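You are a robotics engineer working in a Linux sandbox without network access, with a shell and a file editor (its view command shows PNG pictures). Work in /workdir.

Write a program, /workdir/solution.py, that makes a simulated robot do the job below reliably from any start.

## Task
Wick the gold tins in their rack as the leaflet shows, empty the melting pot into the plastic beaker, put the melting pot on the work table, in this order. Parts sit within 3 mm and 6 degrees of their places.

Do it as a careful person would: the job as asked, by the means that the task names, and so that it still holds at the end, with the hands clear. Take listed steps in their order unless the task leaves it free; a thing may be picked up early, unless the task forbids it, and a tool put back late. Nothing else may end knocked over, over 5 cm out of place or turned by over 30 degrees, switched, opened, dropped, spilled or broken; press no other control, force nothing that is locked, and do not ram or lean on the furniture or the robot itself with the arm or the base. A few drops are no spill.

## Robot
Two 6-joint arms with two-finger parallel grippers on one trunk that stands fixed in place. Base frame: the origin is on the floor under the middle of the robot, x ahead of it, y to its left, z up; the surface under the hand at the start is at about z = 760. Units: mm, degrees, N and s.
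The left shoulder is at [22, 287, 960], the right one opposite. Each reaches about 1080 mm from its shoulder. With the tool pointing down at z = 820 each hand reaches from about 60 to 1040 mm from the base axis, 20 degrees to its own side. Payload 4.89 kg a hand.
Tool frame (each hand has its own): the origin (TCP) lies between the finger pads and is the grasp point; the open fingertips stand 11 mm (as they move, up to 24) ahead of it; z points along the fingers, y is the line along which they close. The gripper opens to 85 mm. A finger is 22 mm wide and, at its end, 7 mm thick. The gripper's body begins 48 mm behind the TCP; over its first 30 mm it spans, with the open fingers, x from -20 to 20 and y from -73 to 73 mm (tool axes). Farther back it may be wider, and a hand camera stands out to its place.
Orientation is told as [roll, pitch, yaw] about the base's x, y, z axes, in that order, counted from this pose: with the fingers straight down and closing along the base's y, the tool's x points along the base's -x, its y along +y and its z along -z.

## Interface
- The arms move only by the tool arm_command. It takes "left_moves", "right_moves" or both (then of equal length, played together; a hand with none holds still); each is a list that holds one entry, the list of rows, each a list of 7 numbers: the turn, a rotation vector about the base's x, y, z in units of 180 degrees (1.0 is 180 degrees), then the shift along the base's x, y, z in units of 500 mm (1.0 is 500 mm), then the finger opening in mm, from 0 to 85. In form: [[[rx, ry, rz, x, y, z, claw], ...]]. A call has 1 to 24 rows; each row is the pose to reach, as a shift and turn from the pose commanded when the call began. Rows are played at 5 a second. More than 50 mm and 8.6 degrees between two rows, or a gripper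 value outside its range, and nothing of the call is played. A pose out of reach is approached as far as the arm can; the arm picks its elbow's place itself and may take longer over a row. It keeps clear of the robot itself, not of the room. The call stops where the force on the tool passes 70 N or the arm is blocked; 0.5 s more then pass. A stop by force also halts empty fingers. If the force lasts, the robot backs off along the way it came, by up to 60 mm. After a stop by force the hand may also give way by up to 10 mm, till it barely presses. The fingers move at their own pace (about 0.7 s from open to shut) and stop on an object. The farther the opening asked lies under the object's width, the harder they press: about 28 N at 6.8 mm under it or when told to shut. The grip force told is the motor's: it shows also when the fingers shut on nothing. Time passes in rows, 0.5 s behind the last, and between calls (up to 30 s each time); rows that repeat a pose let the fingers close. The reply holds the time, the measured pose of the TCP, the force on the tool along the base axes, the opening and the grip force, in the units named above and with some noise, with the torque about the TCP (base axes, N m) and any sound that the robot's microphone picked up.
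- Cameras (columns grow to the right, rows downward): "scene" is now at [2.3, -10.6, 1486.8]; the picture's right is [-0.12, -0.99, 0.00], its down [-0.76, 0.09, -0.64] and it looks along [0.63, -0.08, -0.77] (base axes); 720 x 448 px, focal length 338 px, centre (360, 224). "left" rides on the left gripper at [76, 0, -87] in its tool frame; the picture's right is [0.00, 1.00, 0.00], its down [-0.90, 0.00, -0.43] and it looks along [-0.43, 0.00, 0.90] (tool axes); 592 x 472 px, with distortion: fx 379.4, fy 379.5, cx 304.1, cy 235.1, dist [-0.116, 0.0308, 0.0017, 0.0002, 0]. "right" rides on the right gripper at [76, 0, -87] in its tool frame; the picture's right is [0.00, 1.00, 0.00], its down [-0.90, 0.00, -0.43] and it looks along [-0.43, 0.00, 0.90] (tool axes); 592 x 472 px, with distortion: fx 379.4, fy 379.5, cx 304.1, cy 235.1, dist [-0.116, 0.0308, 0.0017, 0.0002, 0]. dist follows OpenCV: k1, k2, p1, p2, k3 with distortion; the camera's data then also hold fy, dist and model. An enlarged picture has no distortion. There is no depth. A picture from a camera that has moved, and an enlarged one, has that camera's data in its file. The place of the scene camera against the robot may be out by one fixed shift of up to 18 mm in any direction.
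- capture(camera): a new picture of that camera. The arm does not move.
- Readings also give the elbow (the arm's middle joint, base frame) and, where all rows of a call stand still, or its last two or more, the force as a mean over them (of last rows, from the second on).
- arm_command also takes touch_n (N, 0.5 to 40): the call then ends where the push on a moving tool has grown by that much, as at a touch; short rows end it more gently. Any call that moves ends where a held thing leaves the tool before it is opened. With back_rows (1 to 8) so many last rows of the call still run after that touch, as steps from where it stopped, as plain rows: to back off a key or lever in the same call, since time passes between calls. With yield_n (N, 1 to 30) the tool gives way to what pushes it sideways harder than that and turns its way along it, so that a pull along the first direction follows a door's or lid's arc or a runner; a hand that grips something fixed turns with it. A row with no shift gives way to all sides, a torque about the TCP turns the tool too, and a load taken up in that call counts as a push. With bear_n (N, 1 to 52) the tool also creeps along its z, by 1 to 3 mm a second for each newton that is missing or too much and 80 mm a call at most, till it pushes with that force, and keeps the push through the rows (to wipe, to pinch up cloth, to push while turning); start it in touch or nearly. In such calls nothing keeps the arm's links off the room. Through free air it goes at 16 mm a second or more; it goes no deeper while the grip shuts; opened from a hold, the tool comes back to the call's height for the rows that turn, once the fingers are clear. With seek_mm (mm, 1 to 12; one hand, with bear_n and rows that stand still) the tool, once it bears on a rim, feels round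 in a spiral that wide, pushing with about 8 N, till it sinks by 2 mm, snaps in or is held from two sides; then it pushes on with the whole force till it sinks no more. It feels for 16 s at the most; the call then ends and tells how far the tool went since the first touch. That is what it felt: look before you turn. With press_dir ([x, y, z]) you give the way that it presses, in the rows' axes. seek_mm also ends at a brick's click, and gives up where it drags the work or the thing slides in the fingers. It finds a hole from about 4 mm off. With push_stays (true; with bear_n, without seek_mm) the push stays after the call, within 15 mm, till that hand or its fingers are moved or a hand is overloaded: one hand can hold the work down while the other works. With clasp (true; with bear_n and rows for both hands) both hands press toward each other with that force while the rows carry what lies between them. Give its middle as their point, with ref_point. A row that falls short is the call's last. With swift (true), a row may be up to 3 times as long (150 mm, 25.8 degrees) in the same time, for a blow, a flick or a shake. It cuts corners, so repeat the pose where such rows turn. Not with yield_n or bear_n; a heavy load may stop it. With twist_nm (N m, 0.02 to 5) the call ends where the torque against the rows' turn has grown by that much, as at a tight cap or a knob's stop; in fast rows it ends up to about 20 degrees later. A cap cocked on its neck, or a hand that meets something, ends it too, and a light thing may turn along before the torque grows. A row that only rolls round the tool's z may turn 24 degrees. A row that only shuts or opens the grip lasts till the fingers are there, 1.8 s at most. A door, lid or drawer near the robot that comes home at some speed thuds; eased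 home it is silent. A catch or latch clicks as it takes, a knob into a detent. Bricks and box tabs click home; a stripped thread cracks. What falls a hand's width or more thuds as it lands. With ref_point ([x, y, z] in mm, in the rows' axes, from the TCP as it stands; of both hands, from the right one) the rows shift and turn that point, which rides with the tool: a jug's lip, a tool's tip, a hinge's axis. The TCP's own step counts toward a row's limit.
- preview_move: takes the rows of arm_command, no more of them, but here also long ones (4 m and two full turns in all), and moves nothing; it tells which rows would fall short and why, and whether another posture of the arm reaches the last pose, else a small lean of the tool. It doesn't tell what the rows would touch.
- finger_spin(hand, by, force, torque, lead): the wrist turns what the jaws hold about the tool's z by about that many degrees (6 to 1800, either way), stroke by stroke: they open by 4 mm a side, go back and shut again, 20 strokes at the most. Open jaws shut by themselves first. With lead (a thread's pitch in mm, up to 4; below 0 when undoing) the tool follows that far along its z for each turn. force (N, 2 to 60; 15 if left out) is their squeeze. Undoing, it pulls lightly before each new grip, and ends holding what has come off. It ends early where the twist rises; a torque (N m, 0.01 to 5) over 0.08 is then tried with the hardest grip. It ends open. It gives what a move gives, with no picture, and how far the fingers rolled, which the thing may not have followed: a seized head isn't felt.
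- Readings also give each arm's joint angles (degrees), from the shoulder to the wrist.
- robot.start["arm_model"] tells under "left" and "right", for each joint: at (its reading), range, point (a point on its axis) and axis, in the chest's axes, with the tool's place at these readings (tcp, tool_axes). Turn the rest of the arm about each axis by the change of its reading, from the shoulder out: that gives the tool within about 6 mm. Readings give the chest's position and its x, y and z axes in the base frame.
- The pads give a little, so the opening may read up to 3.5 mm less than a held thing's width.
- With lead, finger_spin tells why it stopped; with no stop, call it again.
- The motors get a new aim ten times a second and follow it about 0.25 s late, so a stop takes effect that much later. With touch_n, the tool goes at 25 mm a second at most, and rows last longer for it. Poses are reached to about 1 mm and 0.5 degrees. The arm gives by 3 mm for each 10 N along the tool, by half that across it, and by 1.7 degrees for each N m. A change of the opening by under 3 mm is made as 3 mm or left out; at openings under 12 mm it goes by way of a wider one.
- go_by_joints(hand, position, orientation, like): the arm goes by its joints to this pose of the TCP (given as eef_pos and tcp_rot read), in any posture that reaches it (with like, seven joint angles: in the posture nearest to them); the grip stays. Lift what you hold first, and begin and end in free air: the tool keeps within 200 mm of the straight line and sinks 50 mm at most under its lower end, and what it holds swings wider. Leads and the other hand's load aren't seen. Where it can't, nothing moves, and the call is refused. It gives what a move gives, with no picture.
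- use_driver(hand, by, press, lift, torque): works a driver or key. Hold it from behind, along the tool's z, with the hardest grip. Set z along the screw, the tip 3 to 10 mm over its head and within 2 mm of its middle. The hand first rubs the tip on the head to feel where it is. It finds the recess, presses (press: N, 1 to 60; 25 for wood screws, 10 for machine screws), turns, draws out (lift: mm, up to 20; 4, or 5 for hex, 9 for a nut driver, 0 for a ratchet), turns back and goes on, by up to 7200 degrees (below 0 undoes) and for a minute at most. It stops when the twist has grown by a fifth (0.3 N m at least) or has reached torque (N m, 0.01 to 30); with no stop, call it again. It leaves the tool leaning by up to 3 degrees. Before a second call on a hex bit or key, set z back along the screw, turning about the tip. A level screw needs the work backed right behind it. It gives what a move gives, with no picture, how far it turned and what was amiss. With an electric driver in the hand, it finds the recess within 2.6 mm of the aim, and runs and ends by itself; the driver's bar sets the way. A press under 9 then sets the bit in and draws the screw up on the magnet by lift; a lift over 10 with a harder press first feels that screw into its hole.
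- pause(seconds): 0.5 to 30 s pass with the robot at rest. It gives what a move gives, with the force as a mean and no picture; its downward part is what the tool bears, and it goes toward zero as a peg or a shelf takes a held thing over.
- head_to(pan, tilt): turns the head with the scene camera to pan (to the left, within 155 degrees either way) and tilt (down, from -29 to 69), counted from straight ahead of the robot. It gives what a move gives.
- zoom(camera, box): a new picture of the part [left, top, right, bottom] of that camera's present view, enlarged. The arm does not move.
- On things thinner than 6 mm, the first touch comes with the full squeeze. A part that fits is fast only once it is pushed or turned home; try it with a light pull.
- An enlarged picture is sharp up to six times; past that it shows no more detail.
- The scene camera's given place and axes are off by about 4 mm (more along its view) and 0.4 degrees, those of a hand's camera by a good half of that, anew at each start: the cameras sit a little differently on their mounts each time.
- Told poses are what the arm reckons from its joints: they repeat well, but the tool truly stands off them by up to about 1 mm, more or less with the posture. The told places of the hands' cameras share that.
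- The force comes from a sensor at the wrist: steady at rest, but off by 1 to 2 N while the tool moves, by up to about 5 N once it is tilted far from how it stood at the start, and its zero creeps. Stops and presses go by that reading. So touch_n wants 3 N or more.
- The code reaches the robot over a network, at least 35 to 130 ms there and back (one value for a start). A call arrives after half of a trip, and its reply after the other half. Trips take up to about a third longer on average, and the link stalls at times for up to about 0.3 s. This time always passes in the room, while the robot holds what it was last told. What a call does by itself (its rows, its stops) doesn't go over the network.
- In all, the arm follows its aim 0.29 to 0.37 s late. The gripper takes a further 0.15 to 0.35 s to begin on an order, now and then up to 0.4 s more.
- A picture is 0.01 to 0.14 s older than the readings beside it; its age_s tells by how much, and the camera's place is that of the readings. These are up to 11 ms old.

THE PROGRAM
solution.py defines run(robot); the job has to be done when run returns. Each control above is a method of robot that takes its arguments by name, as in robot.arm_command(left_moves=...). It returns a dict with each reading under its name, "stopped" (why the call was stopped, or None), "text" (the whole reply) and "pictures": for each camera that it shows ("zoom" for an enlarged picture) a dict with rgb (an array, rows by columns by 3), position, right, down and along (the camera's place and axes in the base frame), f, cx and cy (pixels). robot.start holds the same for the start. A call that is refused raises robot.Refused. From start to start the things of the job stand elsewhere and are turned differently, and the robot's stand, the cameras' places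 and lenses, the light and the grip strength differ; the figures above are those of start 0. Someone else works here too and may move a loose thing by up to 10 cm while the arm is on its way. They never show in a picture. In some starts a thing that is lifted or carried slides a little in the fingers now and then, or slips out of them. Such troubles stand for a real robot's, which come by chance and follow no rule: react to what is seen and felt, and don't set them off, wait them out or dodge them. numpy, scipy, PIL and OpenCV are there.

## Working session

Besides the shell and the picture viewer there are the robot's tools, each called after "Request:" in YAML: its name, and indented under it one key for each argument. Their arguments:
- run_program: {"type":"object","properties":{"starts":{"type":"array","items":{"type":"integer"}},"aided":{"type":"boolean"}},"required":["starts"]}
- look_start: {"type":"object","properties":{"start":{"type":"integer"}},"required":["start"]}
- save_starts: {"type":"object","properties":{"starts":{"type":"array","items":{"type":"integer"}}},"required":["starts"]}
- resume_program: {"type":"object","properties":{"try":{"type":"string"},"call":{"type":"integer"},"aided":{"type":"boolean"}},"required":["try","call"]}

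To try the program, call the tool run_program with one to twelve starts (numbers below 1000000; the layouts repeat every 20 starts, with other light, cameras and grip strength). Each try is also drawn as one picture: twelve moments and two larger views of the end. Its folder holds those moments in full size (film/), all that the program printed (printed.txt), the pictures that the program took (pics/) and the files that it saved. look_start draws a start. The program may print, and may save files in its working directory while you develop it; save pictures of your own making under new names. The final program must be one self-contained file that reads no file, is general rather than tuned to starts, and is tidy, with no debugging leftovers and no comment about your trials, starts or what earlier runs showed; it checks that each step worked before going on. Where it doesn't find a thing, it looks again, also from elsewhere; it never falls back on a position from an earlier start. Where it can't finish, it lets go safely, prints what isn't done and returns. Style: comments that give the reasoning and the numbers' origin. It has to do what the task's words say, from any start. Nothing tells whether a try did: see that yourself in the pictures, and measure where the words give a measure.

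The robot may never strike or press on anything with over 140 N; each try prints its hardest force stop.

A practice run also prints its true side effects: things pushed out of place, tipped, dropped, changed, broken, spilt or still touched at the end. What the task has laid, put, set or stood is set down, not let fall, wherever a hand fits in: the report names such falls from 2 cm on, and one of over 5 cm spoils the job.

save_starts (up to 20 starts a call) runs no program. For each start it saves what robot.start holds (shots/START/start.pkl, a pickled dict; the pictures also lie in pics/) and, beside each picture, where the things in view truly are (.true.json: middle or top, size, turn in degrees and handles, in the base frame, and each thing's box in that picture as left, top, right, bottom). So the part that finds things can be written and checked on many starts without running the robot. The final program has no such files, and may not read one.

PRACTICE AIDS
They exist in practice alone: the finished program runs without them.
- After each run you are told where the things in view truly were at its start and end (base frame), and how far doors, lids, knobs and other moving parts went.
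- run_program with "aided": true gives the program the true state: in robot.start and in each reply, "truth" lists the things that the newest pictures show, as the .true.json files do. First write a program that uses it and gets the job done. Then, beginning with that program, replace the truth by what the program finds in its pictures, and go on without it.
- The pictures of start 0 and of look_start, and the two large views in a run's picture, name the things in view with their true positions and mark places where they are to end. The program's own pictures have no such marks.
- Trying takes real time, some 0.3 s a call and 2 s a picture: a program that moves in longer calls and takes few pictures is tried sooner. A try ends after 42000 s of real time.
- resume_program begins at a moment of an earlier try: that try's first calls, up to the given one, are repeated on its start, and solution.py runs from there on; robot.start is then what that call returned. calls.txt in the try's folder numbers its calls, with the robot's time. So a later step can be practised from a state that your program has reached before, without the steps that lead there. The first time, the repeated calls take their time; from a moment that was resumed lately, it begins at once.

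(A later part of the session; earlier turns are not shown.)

```bash
cd /workdir && cat src/c_things.py
```

```text
# ---------------------------------------------------------------- the things of the job
# Sizes in mm, measured in enlarged pictures; heights count from a thing's foot.

RACK_TOP, POCKET_FLOOR, PIN_SHOULDER, PIN_TOP = 20.0, 12.0, 36.0, 61.0
POCKETS = np.array([(x, y, POCKET_FLOOR) for y in (-31, 31) for x in (-31, 31)])
PINS = np.array([(x, y, 0.0) for y in (-31, 31) for x in (-72, 72)])
TIN_RADIUS, TIN_HEIGHT = 19.0, 19.0
WICK_HEIGHT, WICK_RADIUS, TAB_RADIUS = 40.0, 1.2, 7.5
BAR_HEIGHT, BAR_HOLES, RAIL_TOP = 8.0, (-72, -31, 31, 72), 15.0
BOARD_FLOOR = 4.0

RACK_EDGE = oblong(86, 58, RACK_TOP, 5)
RACK_OUTLINE = np.vstack([RACK_EDGE] + [ring(x, y, RACK_TOP, 20, 28) for x, y, _ in POCKETS])
SHOULDERS = np.vstack([ring(x, y, PIN_SHOULDER, 6.5, 16) for x, y, _ in PINS])
TIN_RIM = ring(0, 0, TIN_HEIGHT - 0.45, TIN_RADIUS, 80, 0.55)
TAB_OUTLINE = ring(0, 0, 1.2, 7.27, 40)
BAR_OUTLINE = np.vstack([oblong(82, 8, BAR_HEIGHT, 4)] + [ring(x, 0, BAR_HEIGHT, 3.6, 12) for x in BAR_HOLES])


def tint(view, red, blue):
    """1 where log(red / green) and log(green / blue) lie in these ranges."""
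    if (red, blue) not in view.cache:
        view.cache[red, blue] = cv2.inRange(hues(view), (red[0], blue[0]), (red[1], blue[1])).astype(np.float32) / 255
    return view.cache[red, blue]


def brown(view):
    return tint(view, (0.24, 0.65), (0.45, 1.0))


def gold(view):
    return tint(view, (0.0, 0.75), (0.95, 9))


def teal(view):
    return tint(view, (-1.3, -0.3), (-0.3, 0.15))


def colour_map(views, grid, z, colour):
    """The share of the pictures that show this colour at each place of the raster."""
    total = seen = 0
    for view in views:
        pixels = grid.pixels(view, z)
        visible = sample(open_view(view), pixels)
        total, seen = total + visible * sample(colour(view), pixels), seen + visible
    return (total / np.maximum(seen, len(views) / 2)).astype(np.float32)


def patch(grid, half_x, half_y, yaw):
    """A kernel that averages a map over an oblong."""
    xs, ys = (np.arange(-half, half + 0.1, grid.cell / 2) for half in (half_x, half_y))
    points = np.stack(np.meshgrid(xs, ys), -1).reshape(-1, 2) @ spin(yaw)[:2, :2].T
    return grid.stamp(points, np.full(len(points), 1 / len(points)))


def best_places(grid, scores, yaws, foot, gap, count):
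    """The best places in a stack of score maps, one map for each yaw. Each place found rules out
    those within gap mm along and across it."""
    best, found = scores.max(0), []
    for _ in range(count):
        at = np.unravel_index(np.argmax(best), best.shape)
        found.append(Thing(np.r_[grid.xy[at], foot], spin(yaws[int(np.argmax(scores[:, at[0], at[1]]))]), float(best[at])))
        best[np.linalg.norm((grid.xy - grid.xy[at]) @ found[-1].axes[:2, :2] / gap, axis=-1) < 1] = -np.inf
    return found


def spot_rack_edges(views, middle, half, table):
    """For a hand's camera, in which the wood's sheen can wash out its colour."""
    grid, yaws = Grid(middle, np.add(half, 100), 2.0), np.arange(0, 180, 2)
    return best_places(grid, outline_scores(views, grid, RACK_OUTLINE, table, yaws), yaws, table, 20, 2)


def spot_rack(views, middle, half, table):
    """For the scene camera, whose place is too uncertain for the edges alone."""
    grid, yaws = Grid(middle, np.add(half, 100), 3.0), np.arange(0, 180, 4)
    wood = colour_map(views, grid, table + RACK_TOP, brown)
    scores = np.array([2 * summed(wood, patch(grid, 84, 56, yaw)) - 2 * summed(wood, patch(grid, 106, 78, yaw)) for yaw in yaws])
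    return best_places(grid, scores + outline_scores(views, grid, RACK_OUTLINE, table, yaws), yaws, table, 120, 2)


def spot_bars(views, middle, half, foot):
    grid, yaws = Grid(middle, np.add(half, 90), 2.0), np.arange(0, 180, 3)
    paint = colour_map(views, grid, foot + BAR_HEIGHT, teal)
    # Teal along the bar and none beside it.
    scores = np.array([2 * summed(paint, patch(grid, 80, 7, yaw)) - 2.5 * summed(paint, patch(grid, 84, 24, yaw)) for yaw in yaws])
    return best_places(grid, scores, yaws, foot, (150, 14), 3)


def spot_tins(views, middle, half, foot):
    grid = Grid(middle, np.add(half, 30), 1.25)
    shine = colour_map(views, grid, foot + TIN_HEIGHT / 2, gold)
    shine = 1.5 * summed(shine, patch(grid, 15, 15, 0)) - summed(shine, patch(grid, 32, 32, 0))
    # Highlights eat into the gold, so the rim has to tell the exact place.
    rims = outline_scores(views, grid, ring(0, 0, TIN_HEIGHT, TIN_RADIUS, 90), foot, faint=0.03)
    return best_places(grid, np.clip(shine, 0, 0.5) * (1 + 2 * rims), [0], foot, 34, 6)


def rod_map(view, scale, along=None):
    """Per pixel, from 0 to 1: how much it looks like part of a wick, which differs from what lies on both
    its sides and stays the same along its length. along is its direction in the picture, else it is upright."""
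    if along is None:
        coarse = np.stack(np.meshgrid(*[np.linspace(0, n - 1, 24) for n in view.size]), -1).reshape(-1, 2)
        points = view.eye + 300 * view.rays(coarse)
        along = cv2.resize(unit(view.project(points + UP) - view.project(points)).reshape(24, 24, 2), tuple(view.size.tolist()))
    across = along[..., ::-1] * [1, -1]
    pixels = np.stack(np.meshgrid(*[np.arange(n) for n in view.size]), -1)
    image = tones(view, 0.5 * scale)

    def change(way, mm):
        return np.sqrt(((sample(image, pixels + way * (mm * scale)) - image) ** 2).mean(-1))

    beside = np.minimum(change(across, 2.6), change(across, -2.6))
    lengthwise = (change(along, 2.6) + change(along, -2.6)) / 2
    return (beside / (beside + lengthwise + 0.03)).astype(np.float32)


def spot_wicks(views, middle, half, foot):
    grid = Grid(middle, half, 1.0)
    total = seen = 0
    for view in views:
        rods = rod_map(view, pixels_per_mm(view, np.r_[grid.middle, foot + 20]))
        for z in np.arange(8, WICK_HEIGHT - 2, 4):
            pixels = grid.pixels(view, foot + z)
            visible = sample(open_view(view), pixels)
            total, seen = total + visible * (sample(rods, pixels) - 0.2), seen + visible / 8
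    rods = total / 8 / np.maximum(seen, 0.75 * len(views))
    tabs = outline_scores(views, grid, TAB_OUTLINE, foot)[0]
    return best_places(grid, (rods + 0.5 * cv2.dilate(tabs, np.ones((3, 3))))[None], [0], foot, 14, 8)


def facing(rows, eye):
    """For each row of a ring round the z axis: is it on the camera's side of the wall's two outlines?"""
    return ((eye[:2] - rows[:, :2]) * rows[:, :2]).sum(1) > 0


def flanks(eye, low, high, count):
    """The two outlines of a round wall; low and high are its (radius, z) at both ends."""
    towards, spread = heading(eye), np.degrees(np.arccos(min(high[0] / max(np.hypot(*eye[:2]), 1e-6), 1)))
    return np.vstack([stroke(*[spin(towards + side * spread) @ [radius, 0, z] for radius, z in (low, high)], count)
                      for side in (-1, 1)])


def tin_outline(eye):
    base = ring(0, 0, 1, TIN_RADIUS, 80)
    return np.vstack([TIN_RIM[facing(TIN_RIM, eye) | (eye[2] > TIN_HEIGHT)], base[facing(base, eye) | (eye[2] < 0)],
                      flanks(eye, (TIN_RADIUS, 2), (TIN_RADIUS, TIN_HEIGHT - 4), 5)])


def held_tin_outline(eye):
    """Only the near and far arcs: the jaws press the sides in, which would make the tin seem farther off."""
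    rows = tin_outline(eye)
    return rows[np.abs(rows[:, :3] @ unit(np.cross(UP, eye))) < 11]


def held_tab_outline(eye):
    """In the air, what stands out of the tab's near side is its lower edge."""
    rows = ring(0, 0, 1.2, TAB_RADIUS - 0.1, 40)
    rows[facing(rows, eye), 2] = 0
    return rows


def wick_outline(eye):
    tip = ring(0, 0, WICK_HEIGHT, 0.8, 16)
    return np.vstack([TAB_OUTLINE, tip[~facing(tip, eye)], stroke((0, 0, 8), (0, 0, WICK_HEIGHT - 1), 20, WICK_RADIUS)])


# A part that has been dropped may lie in any way. These searches give poses to start a fit from.

def colour_space(views, middle, half, table, cell, colour):
    """The share of the pictures that show a colour, for each point of a raster up to 66 mm over the table."""
    grid, levels = Grid(middle, half, cell), table + np.arange(1, 66, cell)
    shares = np.array([colour_map(views, grid, z, colour) for z in levels])
    return np.array([np.dstack([grid.xy, np.full(grid.xy.shape[:2], z)]) for z in levels]), shares


def pointing(middle, axis, height):
    """A round part of this height with its middle at a place, and its top along an axis."""
    axes = Rotation.align_vectors([axis], [UP])[0].as_matrix()
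    return Thing(middle - axes[:, 2] * height / 2, axes)


def fallen_tins(views, middle, half, table):
    points, shares = colour_space(views, middle, half, table, 3.0, gold)
    fullness = ndimage.gaussian_filter(shares ** 3, 2.7, mode="constant")
    peaks = (fullness == ndimage.maximum_filter(fullness, 7)) & (fullness > 0.25)
    axes = [UP] + [spin(way) @ turn([0, 1, 0], tilt) @ UP for tilt, step in ((18, 60), (40, 45), (90, 24)) for way in range(0, 360, step)]
    return [pointing(point, axis, TIN_HEIGHT) for point in points[peaks][np.argsort(-fullness[peaks])][:3] for axis in axes]


def fallen_bars(views, middle, half, table):
    points, shares = colour_space(views, middle, half + 80, table, 2.0, teal)
    labels, count = ndimage.label(shares > 0.85)
    guesses = []
    for label in np.argsort(-np.bincount(labels.ravel())[1:])[:2] + 1:
        blob = points[labels == label]
        along = np.linalg.svd(blob - blob.mean(0), full_matrices=False)[2][0]
        axes = spin(heading(along)) @ turn([0, 1, 0], -np.degrees(np.arcsin(along[2])))
        reach = (blob - blob.mean(0)) @ along  # either end may be hidden
        guesses += [Thing(blob.mean(0) + shift * along + z * axes[:, 2], axes)
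                    for shift in (reach.min() + 82, reach.max() - 82) for z in (-8, -4, 0)]
    return guesses


def fallen_wicks(views, middle, half, table):
    """Short straight rods that all pictures agree on; long ones are edges of boards."""
    def rods(view):
        if "rods" not in view.cache:
            scale = pixels_per_mm(view, np.r_[middle[:2], table + 20])
            view.cache["rods"] = np.max([rod_map(view, scale, spin(way)[:2, 0]) for way in range(0, 180, 15)], 0)
        return view.cache["rods"]

    cell = 1.25
    points, shares = colour_space(views, middle, half, table, cell, rods)
    peaks = shares == ndimage.maximum_filter(shares, 3)
    marks = points[peaks][np.argsort(-shares[peaks])[:1500]]
    first, second = np.nonzero(np.triu(np.abs(np.linalg.norm(marks[:, None] - marks, axis=-1) - 23) < 7))
    middles, axes = (marks[first] + marks[second]) / 2, unit(marks[second] - marks[first])

    def strength(steps):
        places = (middles[:, None] + axes[:, None] * steps[:, None] - points[0, 0, 0]) / cell
        return ndimage.map_coordinates(shares, np.moveaxis(places[..., [2, 0, 1]], -1, 0), order=1).mean(1)

    scores = strength(np.arange(-14, 15, 2)) - 0.5 * np.maximum(strength(np.arange(28, 41, 3)), strength(-np.arange(28, 41, 3)))
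    scores[np.abs(axes[:, 2]) > 0.97] = 0  # pins and upright wicks
    guesses = []
    for _ in range(8 if len(scores) else 0):
        best = np.argmax(scores)
        guesses += [pointing(middles[best] + shift * axis, axis, WICK_HEIGHT) for axis in (axes[best], -axes[best]) for shift in (-7, -2, 3)]
        scores[np.linalg.norm(middles - middles[best], axis=1) < 15] = -1
    return guesses


# The beaker and the pot are told by the middle of their rims; the pot's x points away from its handle.
BEAKER_HEIGHT, BEAKER_RADIUS = 90.0, 35.0
POT_DEPTH, POT_RADIUS, POT_LIP, HOT_PLATE = 63.0, 69.0, 62.0, 72.0
HANDLE_END, HANDLE_LEVEL = 192.0, -3.5
BEAKER_OUTLINE = np.vstack([ring(0, 0, 0, BEAKER_RADIUS, 90, 0.8), ring(0, 0, 2 - BEAKER_HEIGHT, 30, 40, 0.6)])
POT_RIM = np.vstack([ring(0, 0, 0, radius, 120) for radius in (59.5, POT_RADIUS)])
POT_RIM = POT_RIM[np.abs(POT_RIM[:, 0]) > 32]  # the spouts at both sides aren't round
HANDLE = np.vstack([stroke((-a, side * wide, HANDLE_LEVEL), (-b, side * narrow, HANDLE_LEVEL), 16, 1.5)
                    for side in (-1, 1) for a, b, wide, narrow in ((77, 145, 15.4, 11), (145, 178, 11, 11))])
POT_OUTLINE = np.vstack([POT_RIM, HANDLE])


def spot_beaker(views, middle, half, table):
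    """It may stand on the table, on a coaster 11 mm thick, or aslant on both."""
    grid, found = Grid(middle, np.add(half, 40), 1.2), []
    for rim in table + BEAKER_HEIGHT + np.array([0, 5, 11]):
        scores = outline_scores(views, grid, ring(0, 0, 0, BEAKER_RADIUS, 180), rim, faint=0.006)
        found += best_places(grid, scores, [0], rim, 30, 3)
    return distinct(found, 30)


def fit_beaker(guess, views):
    leans = [np.eye(3)] + [turn(spin(way)[:, 0], 12) for way in range(0, 360, 60)]
    fits = [fit(BEAKER_OUTLINE, Thing(guess.pos, axes), views, (4, 4, 4, 6, 6, 0), (5, 2.5, 1.2), 0.015) for axes in leans]
    return max(fits, key=lambda beaker: beaker.support)


def spot_pot(views, middle, half, rim):
    grid, yaws = Grid(middle, np.add(half, 70), 2.0), np.arange(-90, 91, 1.5)
    bowls = best_places(grid, outline_scores(views, grid, POT_RIM, rim, (0, 90)), (0, 0), rim, 50, 3)
    found = []
    for bowl in bowls:
        near = Grid(bowl.pos, HANDLE_END + 10, 1.5)
        scores = outline_scores(views, near, POT_OUTLINE, rim, yaws)
        found += best_places(near, np.where(apart(near.xy, bowl.pos) < 8, scores, -1), yaws, rim, 50, 1)
    return distinct(found, 50)


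def find_leaflet(views, table):
    """The leaflet's easel, from the points of its print, which lie on a plane that leans back by 30 degrees.

    It is told by the left end of its front foot, with x to its back.
    """
    points = crossings(views) - table * UP
    points = points[(points[:, 2] > 30) & (points[:, 2] < 275)]
    best = np.zeros((0, 3)), 0
    for yaw in np.arange(-45, 45, 0.5):
        feet = points @ spin(yaw) - np.outer(points[:, 2], [np.tan(np.radians(30)), 0, 0])
        alike = np.abs(feet[:, :1] - feet[:, 0]) < 2.5
        if len(feet) and alike.sum(1).max() > len(best[0]):
            best = feet[alike[alike.sum(1).argmax()]], yaw
    feet, yaw = best
    if len(feet) < 60:
        return None
    # The print ends 15 mm inside the edge; the last few points may be strays.
    return Thing(spin(yaw) @ [np.median(feet[:, 0]), np.sort(feet[:, 1])[-4] + 18, table], spin(yaw))


def bare_cloth(views, grid, table):
    """For each place of the raster, how far it is to the nearest thing that isn't cloth.

    The cloth is smooth and white but for its green sprigs, so a warm colour or a sharp edge away from
    any green is something else. Most views have to agree, as the arm's shadow has edges too.
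    """
    def disc(mm):
        return cv2.getStructuringElement(cv2.MORPH_ELLIPSE, (int(mm / grid.cell) | 1,) * 2)

    foreign = seen = sprigs = 0
    for view in views:
        pixels = grid.pixels(view, table)
        image = sample(tones(view, 0.5 * grid.cell * pixels_per_mm(view, np.r_[grid.middle, table])), pixels)
        visible = cv2.erode(sample(open_view(view), pixels), disc(16)) > 0.99
        red, green, blue = cv2.split(cv2.morphologyEx(image, cv2.MORPH_CLOSE, disc(24)) - image)  # darker than around
        leaf = ((green > 0.15) & (red > green + 0.015) & (blue > green + 0.04)).astype(np.uint8)
        leaf = cv2.morphologyEx(leaf, cv2.MORPH_OPEN, np.ones((2, 2), np.uint8))
        edge = (np.hypot(*np.gradient(image.mean(-1), grid.cell)) > 0.012) & (cv2.dilate(leaf, disc(30)) == 0)
        warmth = cv2.blur(sample(hues(view), pixels)[..., 0], (3, 3))
        odd = edge | (warmth > 0.1) & (green < 0.15) | (warmth < -0.3)
        foreign, seen, sprigs = foreign + (odd & visible), seen + visible, sprigs + leaf * visible
    taken = cv2.blur(((foreign > 0.6 * seen) | (seen == 0)).astype(np.float32), (5, 5)) > 0.3
    room = cv2.distanceTransform(np.pad(~taken, 1).astype(np.uint8), cv2.DIST_L2, 5)[1:-1, 1:-1] * grid.cell
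    return room * cv2.dilate((sprigs > 0).astype(np.uint8), disc(110))  # white without sprigs may be paper


def distinct(things, gap):
    """The best first, without those that lie within gap mm of a better one."""
    kept = []
    for thing in sorted(things, key=lambda thing: -thing.support):
        if all(apart(thing.pos, other.pos) > gap for other in kept):
            kept.append(thing)
    return kept
```

```bash
cd /workdir && cat src/d_room.py src/e_job.py
```

```text
# ---------------------------------------------------------------- keeping clear
# An obstacle is an array of balls (x, y, z, radius). Big or tippy things get a margin in their radius.

HAND_BOXES = [((-53, -39, -200), (39, 39, -80)), ((38, -17, -126), (102, 17, -80))]  # the gripper's base; the camera


def balls(thing, outlines, radius):
    points = thing.at(np.vstack(outlines)[:, :3])
    return np.c_[points, np.full(len(points), radius)]


def leaflet_balls(leaflet):
    """A tent 420 mm long: the board up to its top, 265 mm high, and the strut behind it."""
    return balls(leaflet, [stroke((foot, y, 0), (156, y, 268), 26) for foot in (0, 193) for y in np.arange(0, -421, -15)], 14)


def beaker_balls(beaker):
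    return balls(beaker, [ring(0, 0, -z, BEAKER_RADIUS + 7 * (z == 0), 30) for z in range(0, 90, 10)], 10)


def pot_balls(pot, radius=10):
    """The bowl with its spouts, the handle, and the hook across from it."""
    return balls(pot, [ring(0, 0, -z, r, 48) for z, r in ((0, 73), (15, 60), (30, 56), (45, 52), (56, 42))]
                 + [HANDLE, ring(11 - HANDLE_END, 0, 0, 11, 8), stroke((70, 0, 0), (100, 0, -10), 4)], radius)


def rack_balls(rack):
    pins = [balls(rack, [stroke(pin + low * UP, pin + high * UP, 6) for pin in PINS], radius)
            for low, high, radius in ((RACK_TOP, PIN_SHOULDER - 3, 6.5), (PIN_SHOULDER, PIN_TOP, 3))]
    return np.vstack(pins + [balls(rack, [oblong(86, 58, RACK_TOP - 7, 5)], 0)])


def clearance(arm, pos, angles, opening, obstacles, load=None, near=None):
    """The least gap (mm) between the obstacles and the hand, its load (a box in the tool's frame), the wrist
    and the forearm. Minus infinity where the arm can't take the pose."""
    joints = arm.solve(pos, angles, near)
    if joints is None:
        return -np.inf
    axes = tool_axes(*angles)
    gaps = [100.0]
    close = obstacles[np.linalg.norm(obstacles[:, :3] - pos, axis=1) < 300]
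    if len(close):
        local = (close[:, :3] - pos) @ axes
        for low, high in finger_boxes(opening) + HAND_BOXES + ([] if load is None else [load]):
            gaps.append((np.linalg.norm(local - np.clip(local, low, high), axis=1) - close[:, 3]).min())
    # The links are tubes of 42 mm radius; the wrist's last two axes cross 242 mm behind the TCP.
    elbow, forearm, wrist = arm.links(joints)[3][3:6]
    cross = pos - 242 * axes[:, 2]
    tubes = [(elbow, forearm), (forearm - 0.2 * (wrist - forearm), wrist), (wrist - 0.15 * (cross - wrist), cross),
             (cross - 20 * axes[:, 2], cross + 60 * axes[:, 2])]
    for start, end in tubes if len(obstacles) else []:
        share = np.clip((obstacles[:, :3] - start) @ (end - start) / ((end - start) ** 2).sum(), 0, 1)
        gaps.append((np.linalg.norm(obstacles[:, :3] - start - np.outer(share, end - start), axis=1) - obstacles[:, 3]).min() - 42)
    return float(min(gaps))


def route(arm, pos, angles, obstacles, load=None):
    """The stops of a clear way to a pose: straight if it can be, else over a higher level, turning on
    the way, first or last. None if there is no such way."""
    start, begin = arm.aim_pos, arm.angles
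    pos, angles = np.array(pos, float), np.array(angles, float)
    opening = max(arm.opening, arm.claw)

    def gap(at, turned):
        return clearance(arm, at, turned, opening, obstacles, load)

    def clear(stops):
        for (a, from_angles), (b, to_angles) in zip([(start, begin)] + stops, stops):
            count = int(np.linalg.norm(b - a) / 20 + np.abs(to_angles - from_angles).sum() / 10) + 2
            if any(gap(a + t * (b - a), from_angles + t * (to_angles - from_angles)) < wanted
                   for t in np.linspace(0, 1, count)[1:]):
                return False
        return True

    wanted = max(min(8.0, gap(start, begin) - 1, gap(pos, angles) - 1), -8.0)
    ways = [[(pos, angles)], [(start, angles), (pos, angles)], [(pos, begin), (pos, angles)]]
    for level in max(start[2], pos[2]) + np.array([0, 40, 100, 200]):
        above_start, above_end = np.r_[start[:2], level], np.r_[pos[:2], level]
        ways += [[(above_start, begin)] + middle + [(above_end, angles), (pos, angles)]
                 for middle in ([], [(above_start, angles)], [(above_end, begin)])]
    return next(filter(clear, ways), None)
# ---------------------------------------------------------------- what is where

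class Kind:
    """How a kind of part is seen, held and seated."""

    def __init__(self, name, outline, half_size, spot, least_score, levels, wide, shut, grip_height, seats, slack):
        self.name, self.outline, self.spot, self.least_score = name, outline, spot, least_score
        self.half_size = np.array(half_size, float)
        self.is_round = half_size[0] == half_size[1]
        self.levels = levels  # the heights that it may stand at: (beside the rack, on the rack)
        self.wide, self.shut = wide, shut  # the openings to come down with and to hold with
        self.grip_height = grip_height  # of the fingertips over the part's foot
        self.seats, self.slack = [tuple(seat) for seat in seats], slack

    def corners(self, thing):
        """Points that a part lies within."""
        around = ring(0, 0, 0, 1.05, 12)[:, :2] if self.is_round else itertools.product((-1, 1), (-1, 1))
        return thing.at(np.array([(x, y, z) for x, y in around for z in (0, 2)]) * self.half_size)

    def measure(self, guess, views):
        """Fits a part to several pictures: upright, or leaning if that fits clearly better."""
        about_z = 0 if self.is_round else 3
        upright = fit(self.outline, guess, views, (3, 3, 3, 0, 0, about_z))
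        middle, fits = self.half_size[2] * UP, [upright]
        for way in range(0, 360, 60) if upright.support < 0.7 else ():
            axes = turn(spin(way)[:, 0], 10) @ guess.axes
            fits.append(fit(self.outline, Thing(guess.at(middle) - axes @ middle, axes), views, (4, 4, 3, 8, 8, about_z), (5, 2.5, 1.2, 0.8)))
        return max(fits, key=lambda thing: thing.support + 0.12 * (thing is upright))

    def balls(self, thing):
        if self is WICK:
            return balls(thing, [stroke((0, 0, 0), (0, 0, WICK_HEIGHT), 10)], 4)
        top = 2 * self.half_size[2]
        return balls(thing, [ring(0, 0, top, TIN_RADIUS, 30) if self.is_round else oblong(*self.half_size[:2], top, 4)], 0)


# A tin is foil: the jaws are asked for just 2 mm under its width. They take its upper 9 mm, as it sinks
# 8 mm into the rack. A wick is taken by its top, so the fingers stay over the tin and hide little of the tab.
# A wick has 2.4 mm of play in the bar's hole, of which the bar's own error may take 0.9.
TIN = Kind("tin", tin_outline, (TIN_RADIUS, TIN_RADIUS, TIN_HEIGHT / 2), spot_tins, 0.7,
           ((BOARD_FLOOR, 0.0), (POCKET_FLOOR, RACK_TOP)), 52, 35, 10, POCKETS, 2.5)
WICK = Kind("wick", wick_outline, (TAB_RADIUS, TAB_RADIUS, WICK_HEIGHT / 2), spot_wicks, 0.4,
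            ((1.0,), (POCKET_FLOOR + 1, RACK_TOP)), 18, 0, 27, POCKETS + UP, 1.5)
BAR = Kind("bar", BAR_OUTLINE, (82, 8, BAR_HEIGHT / 2), spot_bars, 0.7,
           ((RAIL_TOP, 0.0), (PIN_SHOULDER,)), 30, 12, 0.5, [(0, y, PIN_SHOULDER) for y in (-31, 31)], 2.5)

TABLE = 760.0  # the task's figure; each arm's own reckoning comes with its camera's calibration


class Bench:
    """What is known of the table, how to find out more, and how to move over it."""

    def __init__(self, robot):
        self.robot = robot
        self.left, self.right = Arm(robot, "left"), Arm(robot, "right")
        self.table = {self.left: TABLE, self.right: TABLE}
        self.rack = self.beaker = self.pot = self.leaflet = None
        self.loose = {TIN: [], WICK: [], BAR: []}  # parts that wait
        self.placed = {TIN: {}, WICK: {}, BAR: {}}  # by seat, in the rack's frame
        self.store = {}  # where each kind of part was found

    # ------------------------------------------------------------ moving

    def obstacles(self, *without):
        found = [np.zeros((0, 4))]
        for thing, shape in ((self.leaflet, leaflet_balls), (self.beaker, beaker_balls), (self.pot, pot_balls), (self.rack, rack_balls)):
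            if thing is not None and thing not in without:
                found.append(shape(thing))
        for kind in self.loose:
            found += [kind.balls(thing) for thing in self.loose[kind] if thing not in without]
            found += [kind.balls(thing.carried_by(self.rack.pos, self.rack.axes)) for thing in self.placed[kind].values()]
        return np.vstack(found)

    def travel(self, arm, pos, angles, load=None, without=(), **pace):
        """Goes by a clear way; load is a box in the tool's frame."""
        stops = route(arm, pos, angles, self.obstacles(*without), load)
        if stops is None:
            raise Trouble(f"the {arm.name} arm has no clear way")
        for stop, turned in stops:
            if np.linalg.norm(stop - arm.aim_pos) + np.abs(turned - arm.angles).sum() > 0.01:
                stopped = arm.move(stop, turned, **pace)
                if stopped:
                    raise Trouble(f"the {arm.name} arm didn't get through: {stopped}")

    def park(self, arm):
        """High up at its own side, out of the scene camera's view of the table and of the other arm's way."""
        arm.claw = 85.0
        side = 1 if arm is self.left else -1
        self.travel(arm, (480, 440 * side, TABLE + 420), (180, 50, 0) if arm.flipped else (0, 0, 0))

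    def views_of(self, arm, target, stands, margin=None):
        """Pictures of a place from stands (distance, yaw, slant); those that the arm can't take are left out."""
        views = []
        for stand in stands:
            pos, angles = arm.camera_at(target, *stand)
            if clearance(arm, pos, angles, arm.claw, self.obstacles()) > 8:
                with contextlib.suppress(Trouble):
                    self.travel(arm, pos, angles)
                    views.append(arm.look() if margin is None else arm.look(target, margin))
        return views

    # ------------------------------------------------------------ finding things

    def overview(self):
        """Rough places from the scene camera, with the head turned further to each side if need be."""
        pan, tilt = self.robot.start["head pan, tilt"]
        for arm in (self.left, self.right):
            self.park(arm)
        for shift in (0, 25, -25):
            if shift:
                self.robot.head_to(pan=pan + shift, tilt=tilt)
            views = [View(self.robot.capture(camera="scene")["pictures"]["scene"])]
            middle, half = (550, 0), (300, 520)  # what the hands can reach of the table
            rack = spot_rack(views, middle, half, TABLE)[0]
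            if self.rack is None and rack.support > 0.72:
                self.rack = rack
            for kind in (TIN, BAR):
                things = kind.spot(views, middle, half, TABLE + kind.levels[0][0])[:len(kind.seats)]
                places = [thing.pos for thing in things if thing.support > kind.least_score]
                if places and kind not in self.store:
                    self.store[kind] = np.mean(places, 0)
            if self.rack is not None and len(self.store) == 2:
                self.store[WICK] = self.store[BAR] - [30, 0, 0]  # the wicks stand round the bars' board
                return spot_pot(views, (720, 250), 280, TABLE + HOT_PLATE + POT_DEPTH)[0]
        raise Trouble("the rack, the tins and the bars aren't all in sight")

    def calibrated(self, arm, views):
        result = calibrate(views, TABLE)
        if result is None:
            raise Trouble(f"the {arm.name} camera sees too little of the cloth to measure with")
        arm.camera_error, self.table[arm] = result
        return [view.corrected(arm.camera_error) for view in views]

    def survey_left(self):
        """The left hand's camera measures itself, the tins, the pot and the beaker, all from well above them."""
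        pot = self.overview()
        arm, tins = self.left, self.store[TIN]
        between = (tins + pot.pos) / 2 * [1, 1, 0] + [20, -30, TABLE + 60]
        back = self.views_of(arm, between + [0, 100, 0], [(420, 0, 15)])
        back += self.views_of(arm, between, [(400, 40, 38), (420, 0, 25), (400, -40, 38)])
        views = self.calibrated(arm, back + self.views_of(arm, tins, [(340, -60, 30), (300, 0, 20), (330, 70, 15)]))
        self.note(arm, TIN, views[len(back):], tins, 160)
        self.find_pot(views[:len(back)], between)
        self.find_beaker(arm, views[:len(back)], between, 0)

    def survey_right(self):
        """The right hand's camera measures the leaflet first, from above its top, as the wrist works close to it."""
        arm, board = self.right, self.store[WICK] * [1, 1, 0] + TABLE * UP
        views = []
        for shift in ((60, -230, 130), (60, -330, 160), (160, -200, 160)):
            for along, stand in ((-50, (400, -30, 30)), (0, (400, -50, 45)), (60, (400, -75, 40))):
                views += self.views_of(arm, board + shift + [along, 0, 0], [stand])
            self.leaflet = find_leaflet(views, TABLE)
            if self.leaflet is not None:
                break
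        else:
            raise Trouble("the leaflet isn't in sight, so the right arm can't keep clear of it")
        far = len(views)
        views = self.calibrated(arm, views + self.views_of(arm, board, [(330, -130, 35), (330, -90, 42), (330, -45, 42), (300, 0, 25)]))
        self.leaflet = find_leaflet(views[:far], self.table[arm]) or self.leaflet
        for kind in (BAR, WICK):
            self.note(arm, kind, views[far:], board, 160)

    def find_pot(self, views, middle):
        arm, rim = self.left, self.table[self.left] + HOT_PLATE + POT_DEPTH
        for shift in ((0, 0, 0), (100, 150, 0), (100, -100, 0), None):
            for guess in spot_pot(views, middle, 300, rim)[:2] if views else []:
                pot = fit(POT_OUTLINE, guess, views, (4, 4, 3, 0, 0, 3))
                if guess.support > 0.55 and pot.support > 0.4:
                    self.pot = pot
                    return
            if shift is not None:
                views = self.views_of(arm, np.r_[middle[:2], rim] + shift, [(330, 25, 25), (330, -25, 25)])
        raise Trouble("the melting pot isn't in sight")

    def find_beaker(self, arm, views, middle, yaw):
        """The clear beaker shows only by its faint rim, so each likely place is looked at closely, towards
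        about this yaw. Returns the last picture, from where the hand still is."""
        table = self.table[arm]
        for shift in ((0, 0, 0), (0, 120, 0), (0, -120, 0), None):
            guesses = spot_beaker(views, middle, 280, table) if views else []
            for guess in [g for g in guesses if g.support > 0.35 and apart(g.pos, self.pot.pos) > 95][:2]:
                close = self.views_of(arm, guess.pos - 30 * UP, [(300, yaw - 35, 30), (330, yaw + 35, 40)], 75)
                beaker = fit_beaker(guess, close) if close else None
                if beaker is not None and beaker.support > 0.42:
                    self.beaker = beaker
                    return close[-1]
            if shift is not None:
                stands = [(380, yaw + 35, 35), (360, yaw, 25), (380, yaw - 35, 35)]
                views = self.views_of(arm, np.r_[middle[:2], table + 60] + shift, stands)
        raise Trouble("the beaker isn't in sight")

    def measure_rack(self, arm, load=None):
        """Measures the rack anew, as it is loose. False if the picture doesn't show it well enough."""
        view = arm.look()
        for kind in (TIN, BAR):
            for thing in self.placed[kind].values():
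                blank(open_view(view), view, self.rack.at(kind.corners(thing)))
        if load is not None:
            blank(open_view(view), view, arm.pos + load @ arm.axes.T)
        outline = np.vstack([RACK_EDGE, SHOULDERS] + [ring(*seat[:2], RACK_TOP, 20, 28) for seat in TIN.seats if seat not in self.placed[TIN]])

        def best_near(guess):  # several starts, as the rack's lower edge runs close beside its upper one
            starts = [Thing(guess.pos + [x, y, 0], guess.axes) for x, y in ((0, 0), (2.5, 0), (-2.5, 0), (0, 2.5), (0, -2.5))]
            return max((fit(outline, start, [view], (4, 4, 1, 0, 0, 4)) for start in starts), key=lambda rack: rack.support)

        rack = best_near(self.rack)
        if rack.support < 0.8:
            for guess in spot_rack_edges([view], self.rack.pos, 110, self.table[arm]):
                guess.axes = spin(self.rack.yaw + wrap(guess.yaw - self.rack.yaw, 180))
                rack = max(rack, best_near(guess), key=lambda rack: rack.support)
        print("  rack", rack.pos.round(2), round(rack.yaw, 1), round(rack.support, 2))
        if rack.support > 0.7:
            self.rack = rack
        return rack.support > 0.7

    def on_rack(self, pos):
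        return bool((np.abs((pos - self.rack.pos) @ self.rack.axes)[:2] < (88, 60)).all())

    def seated(self, kind, thing):
        """Books a part as placed if it sits on a seat."""
        local = thing.seen_from(self.rack.pos, self.rack.axes)
        for seat in kind.seats:
            in_line = kind.is_round or abs(wrap(local.yaw, 180)) < 3
            if apart(local.pos, seat) < kind.slack and abs(local.pos[2] - seat[2]) < 2.5 and local.tilt < 4 and in_line:
                self.placed[kind][seat] = local
                return True
        return False

    def note(self, arm, kind, views, middle, half):
        """Renews what is known of the parts of a kind within half mm of a place."""
        self.loose[kind] = [thing for thing in self.loose[kind] if np.abs(thing.pos - middle)[:2].max() > half - 10]
        known, found = [self.rack.at(place) for place in list(self.placed[kind]) + list(PINS)], []  # pins look like wicks
        for on_rack, levels in enumerate(kind.levels):
            for level in levels if views else ():
                for guess in kind.spot(views, middle, half, self.table[arm] + level):
                    if guess.support > kind.least_score and self.on_rack(guess.pos) == on_rack:
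                        if all(apart(guess.pos, place) > 12 for place in known):
                            found.append(kind.measure(guess, views))
        for thing in distinct(found, 12):
            if thing.support > 0.6 and all(apart(thing.pos, other.pos) > 12 for other in self.loose[kind]):
                if not self.seated(kind, thing):
                    self.loose[kind].append(thing)

    def search(self, arm, kind, middle):
        arm.claw = 85.0
        middle = np.r_[middle[:2], self.table[arm]]
        views = self.views_of(arm, middle, [(330, yaw, slant) for yaw, slant in ((-100, 38), (-50, 38), (0, 25), (60, 20))])
        self.note(arm, kind, views, middle, 150)
```

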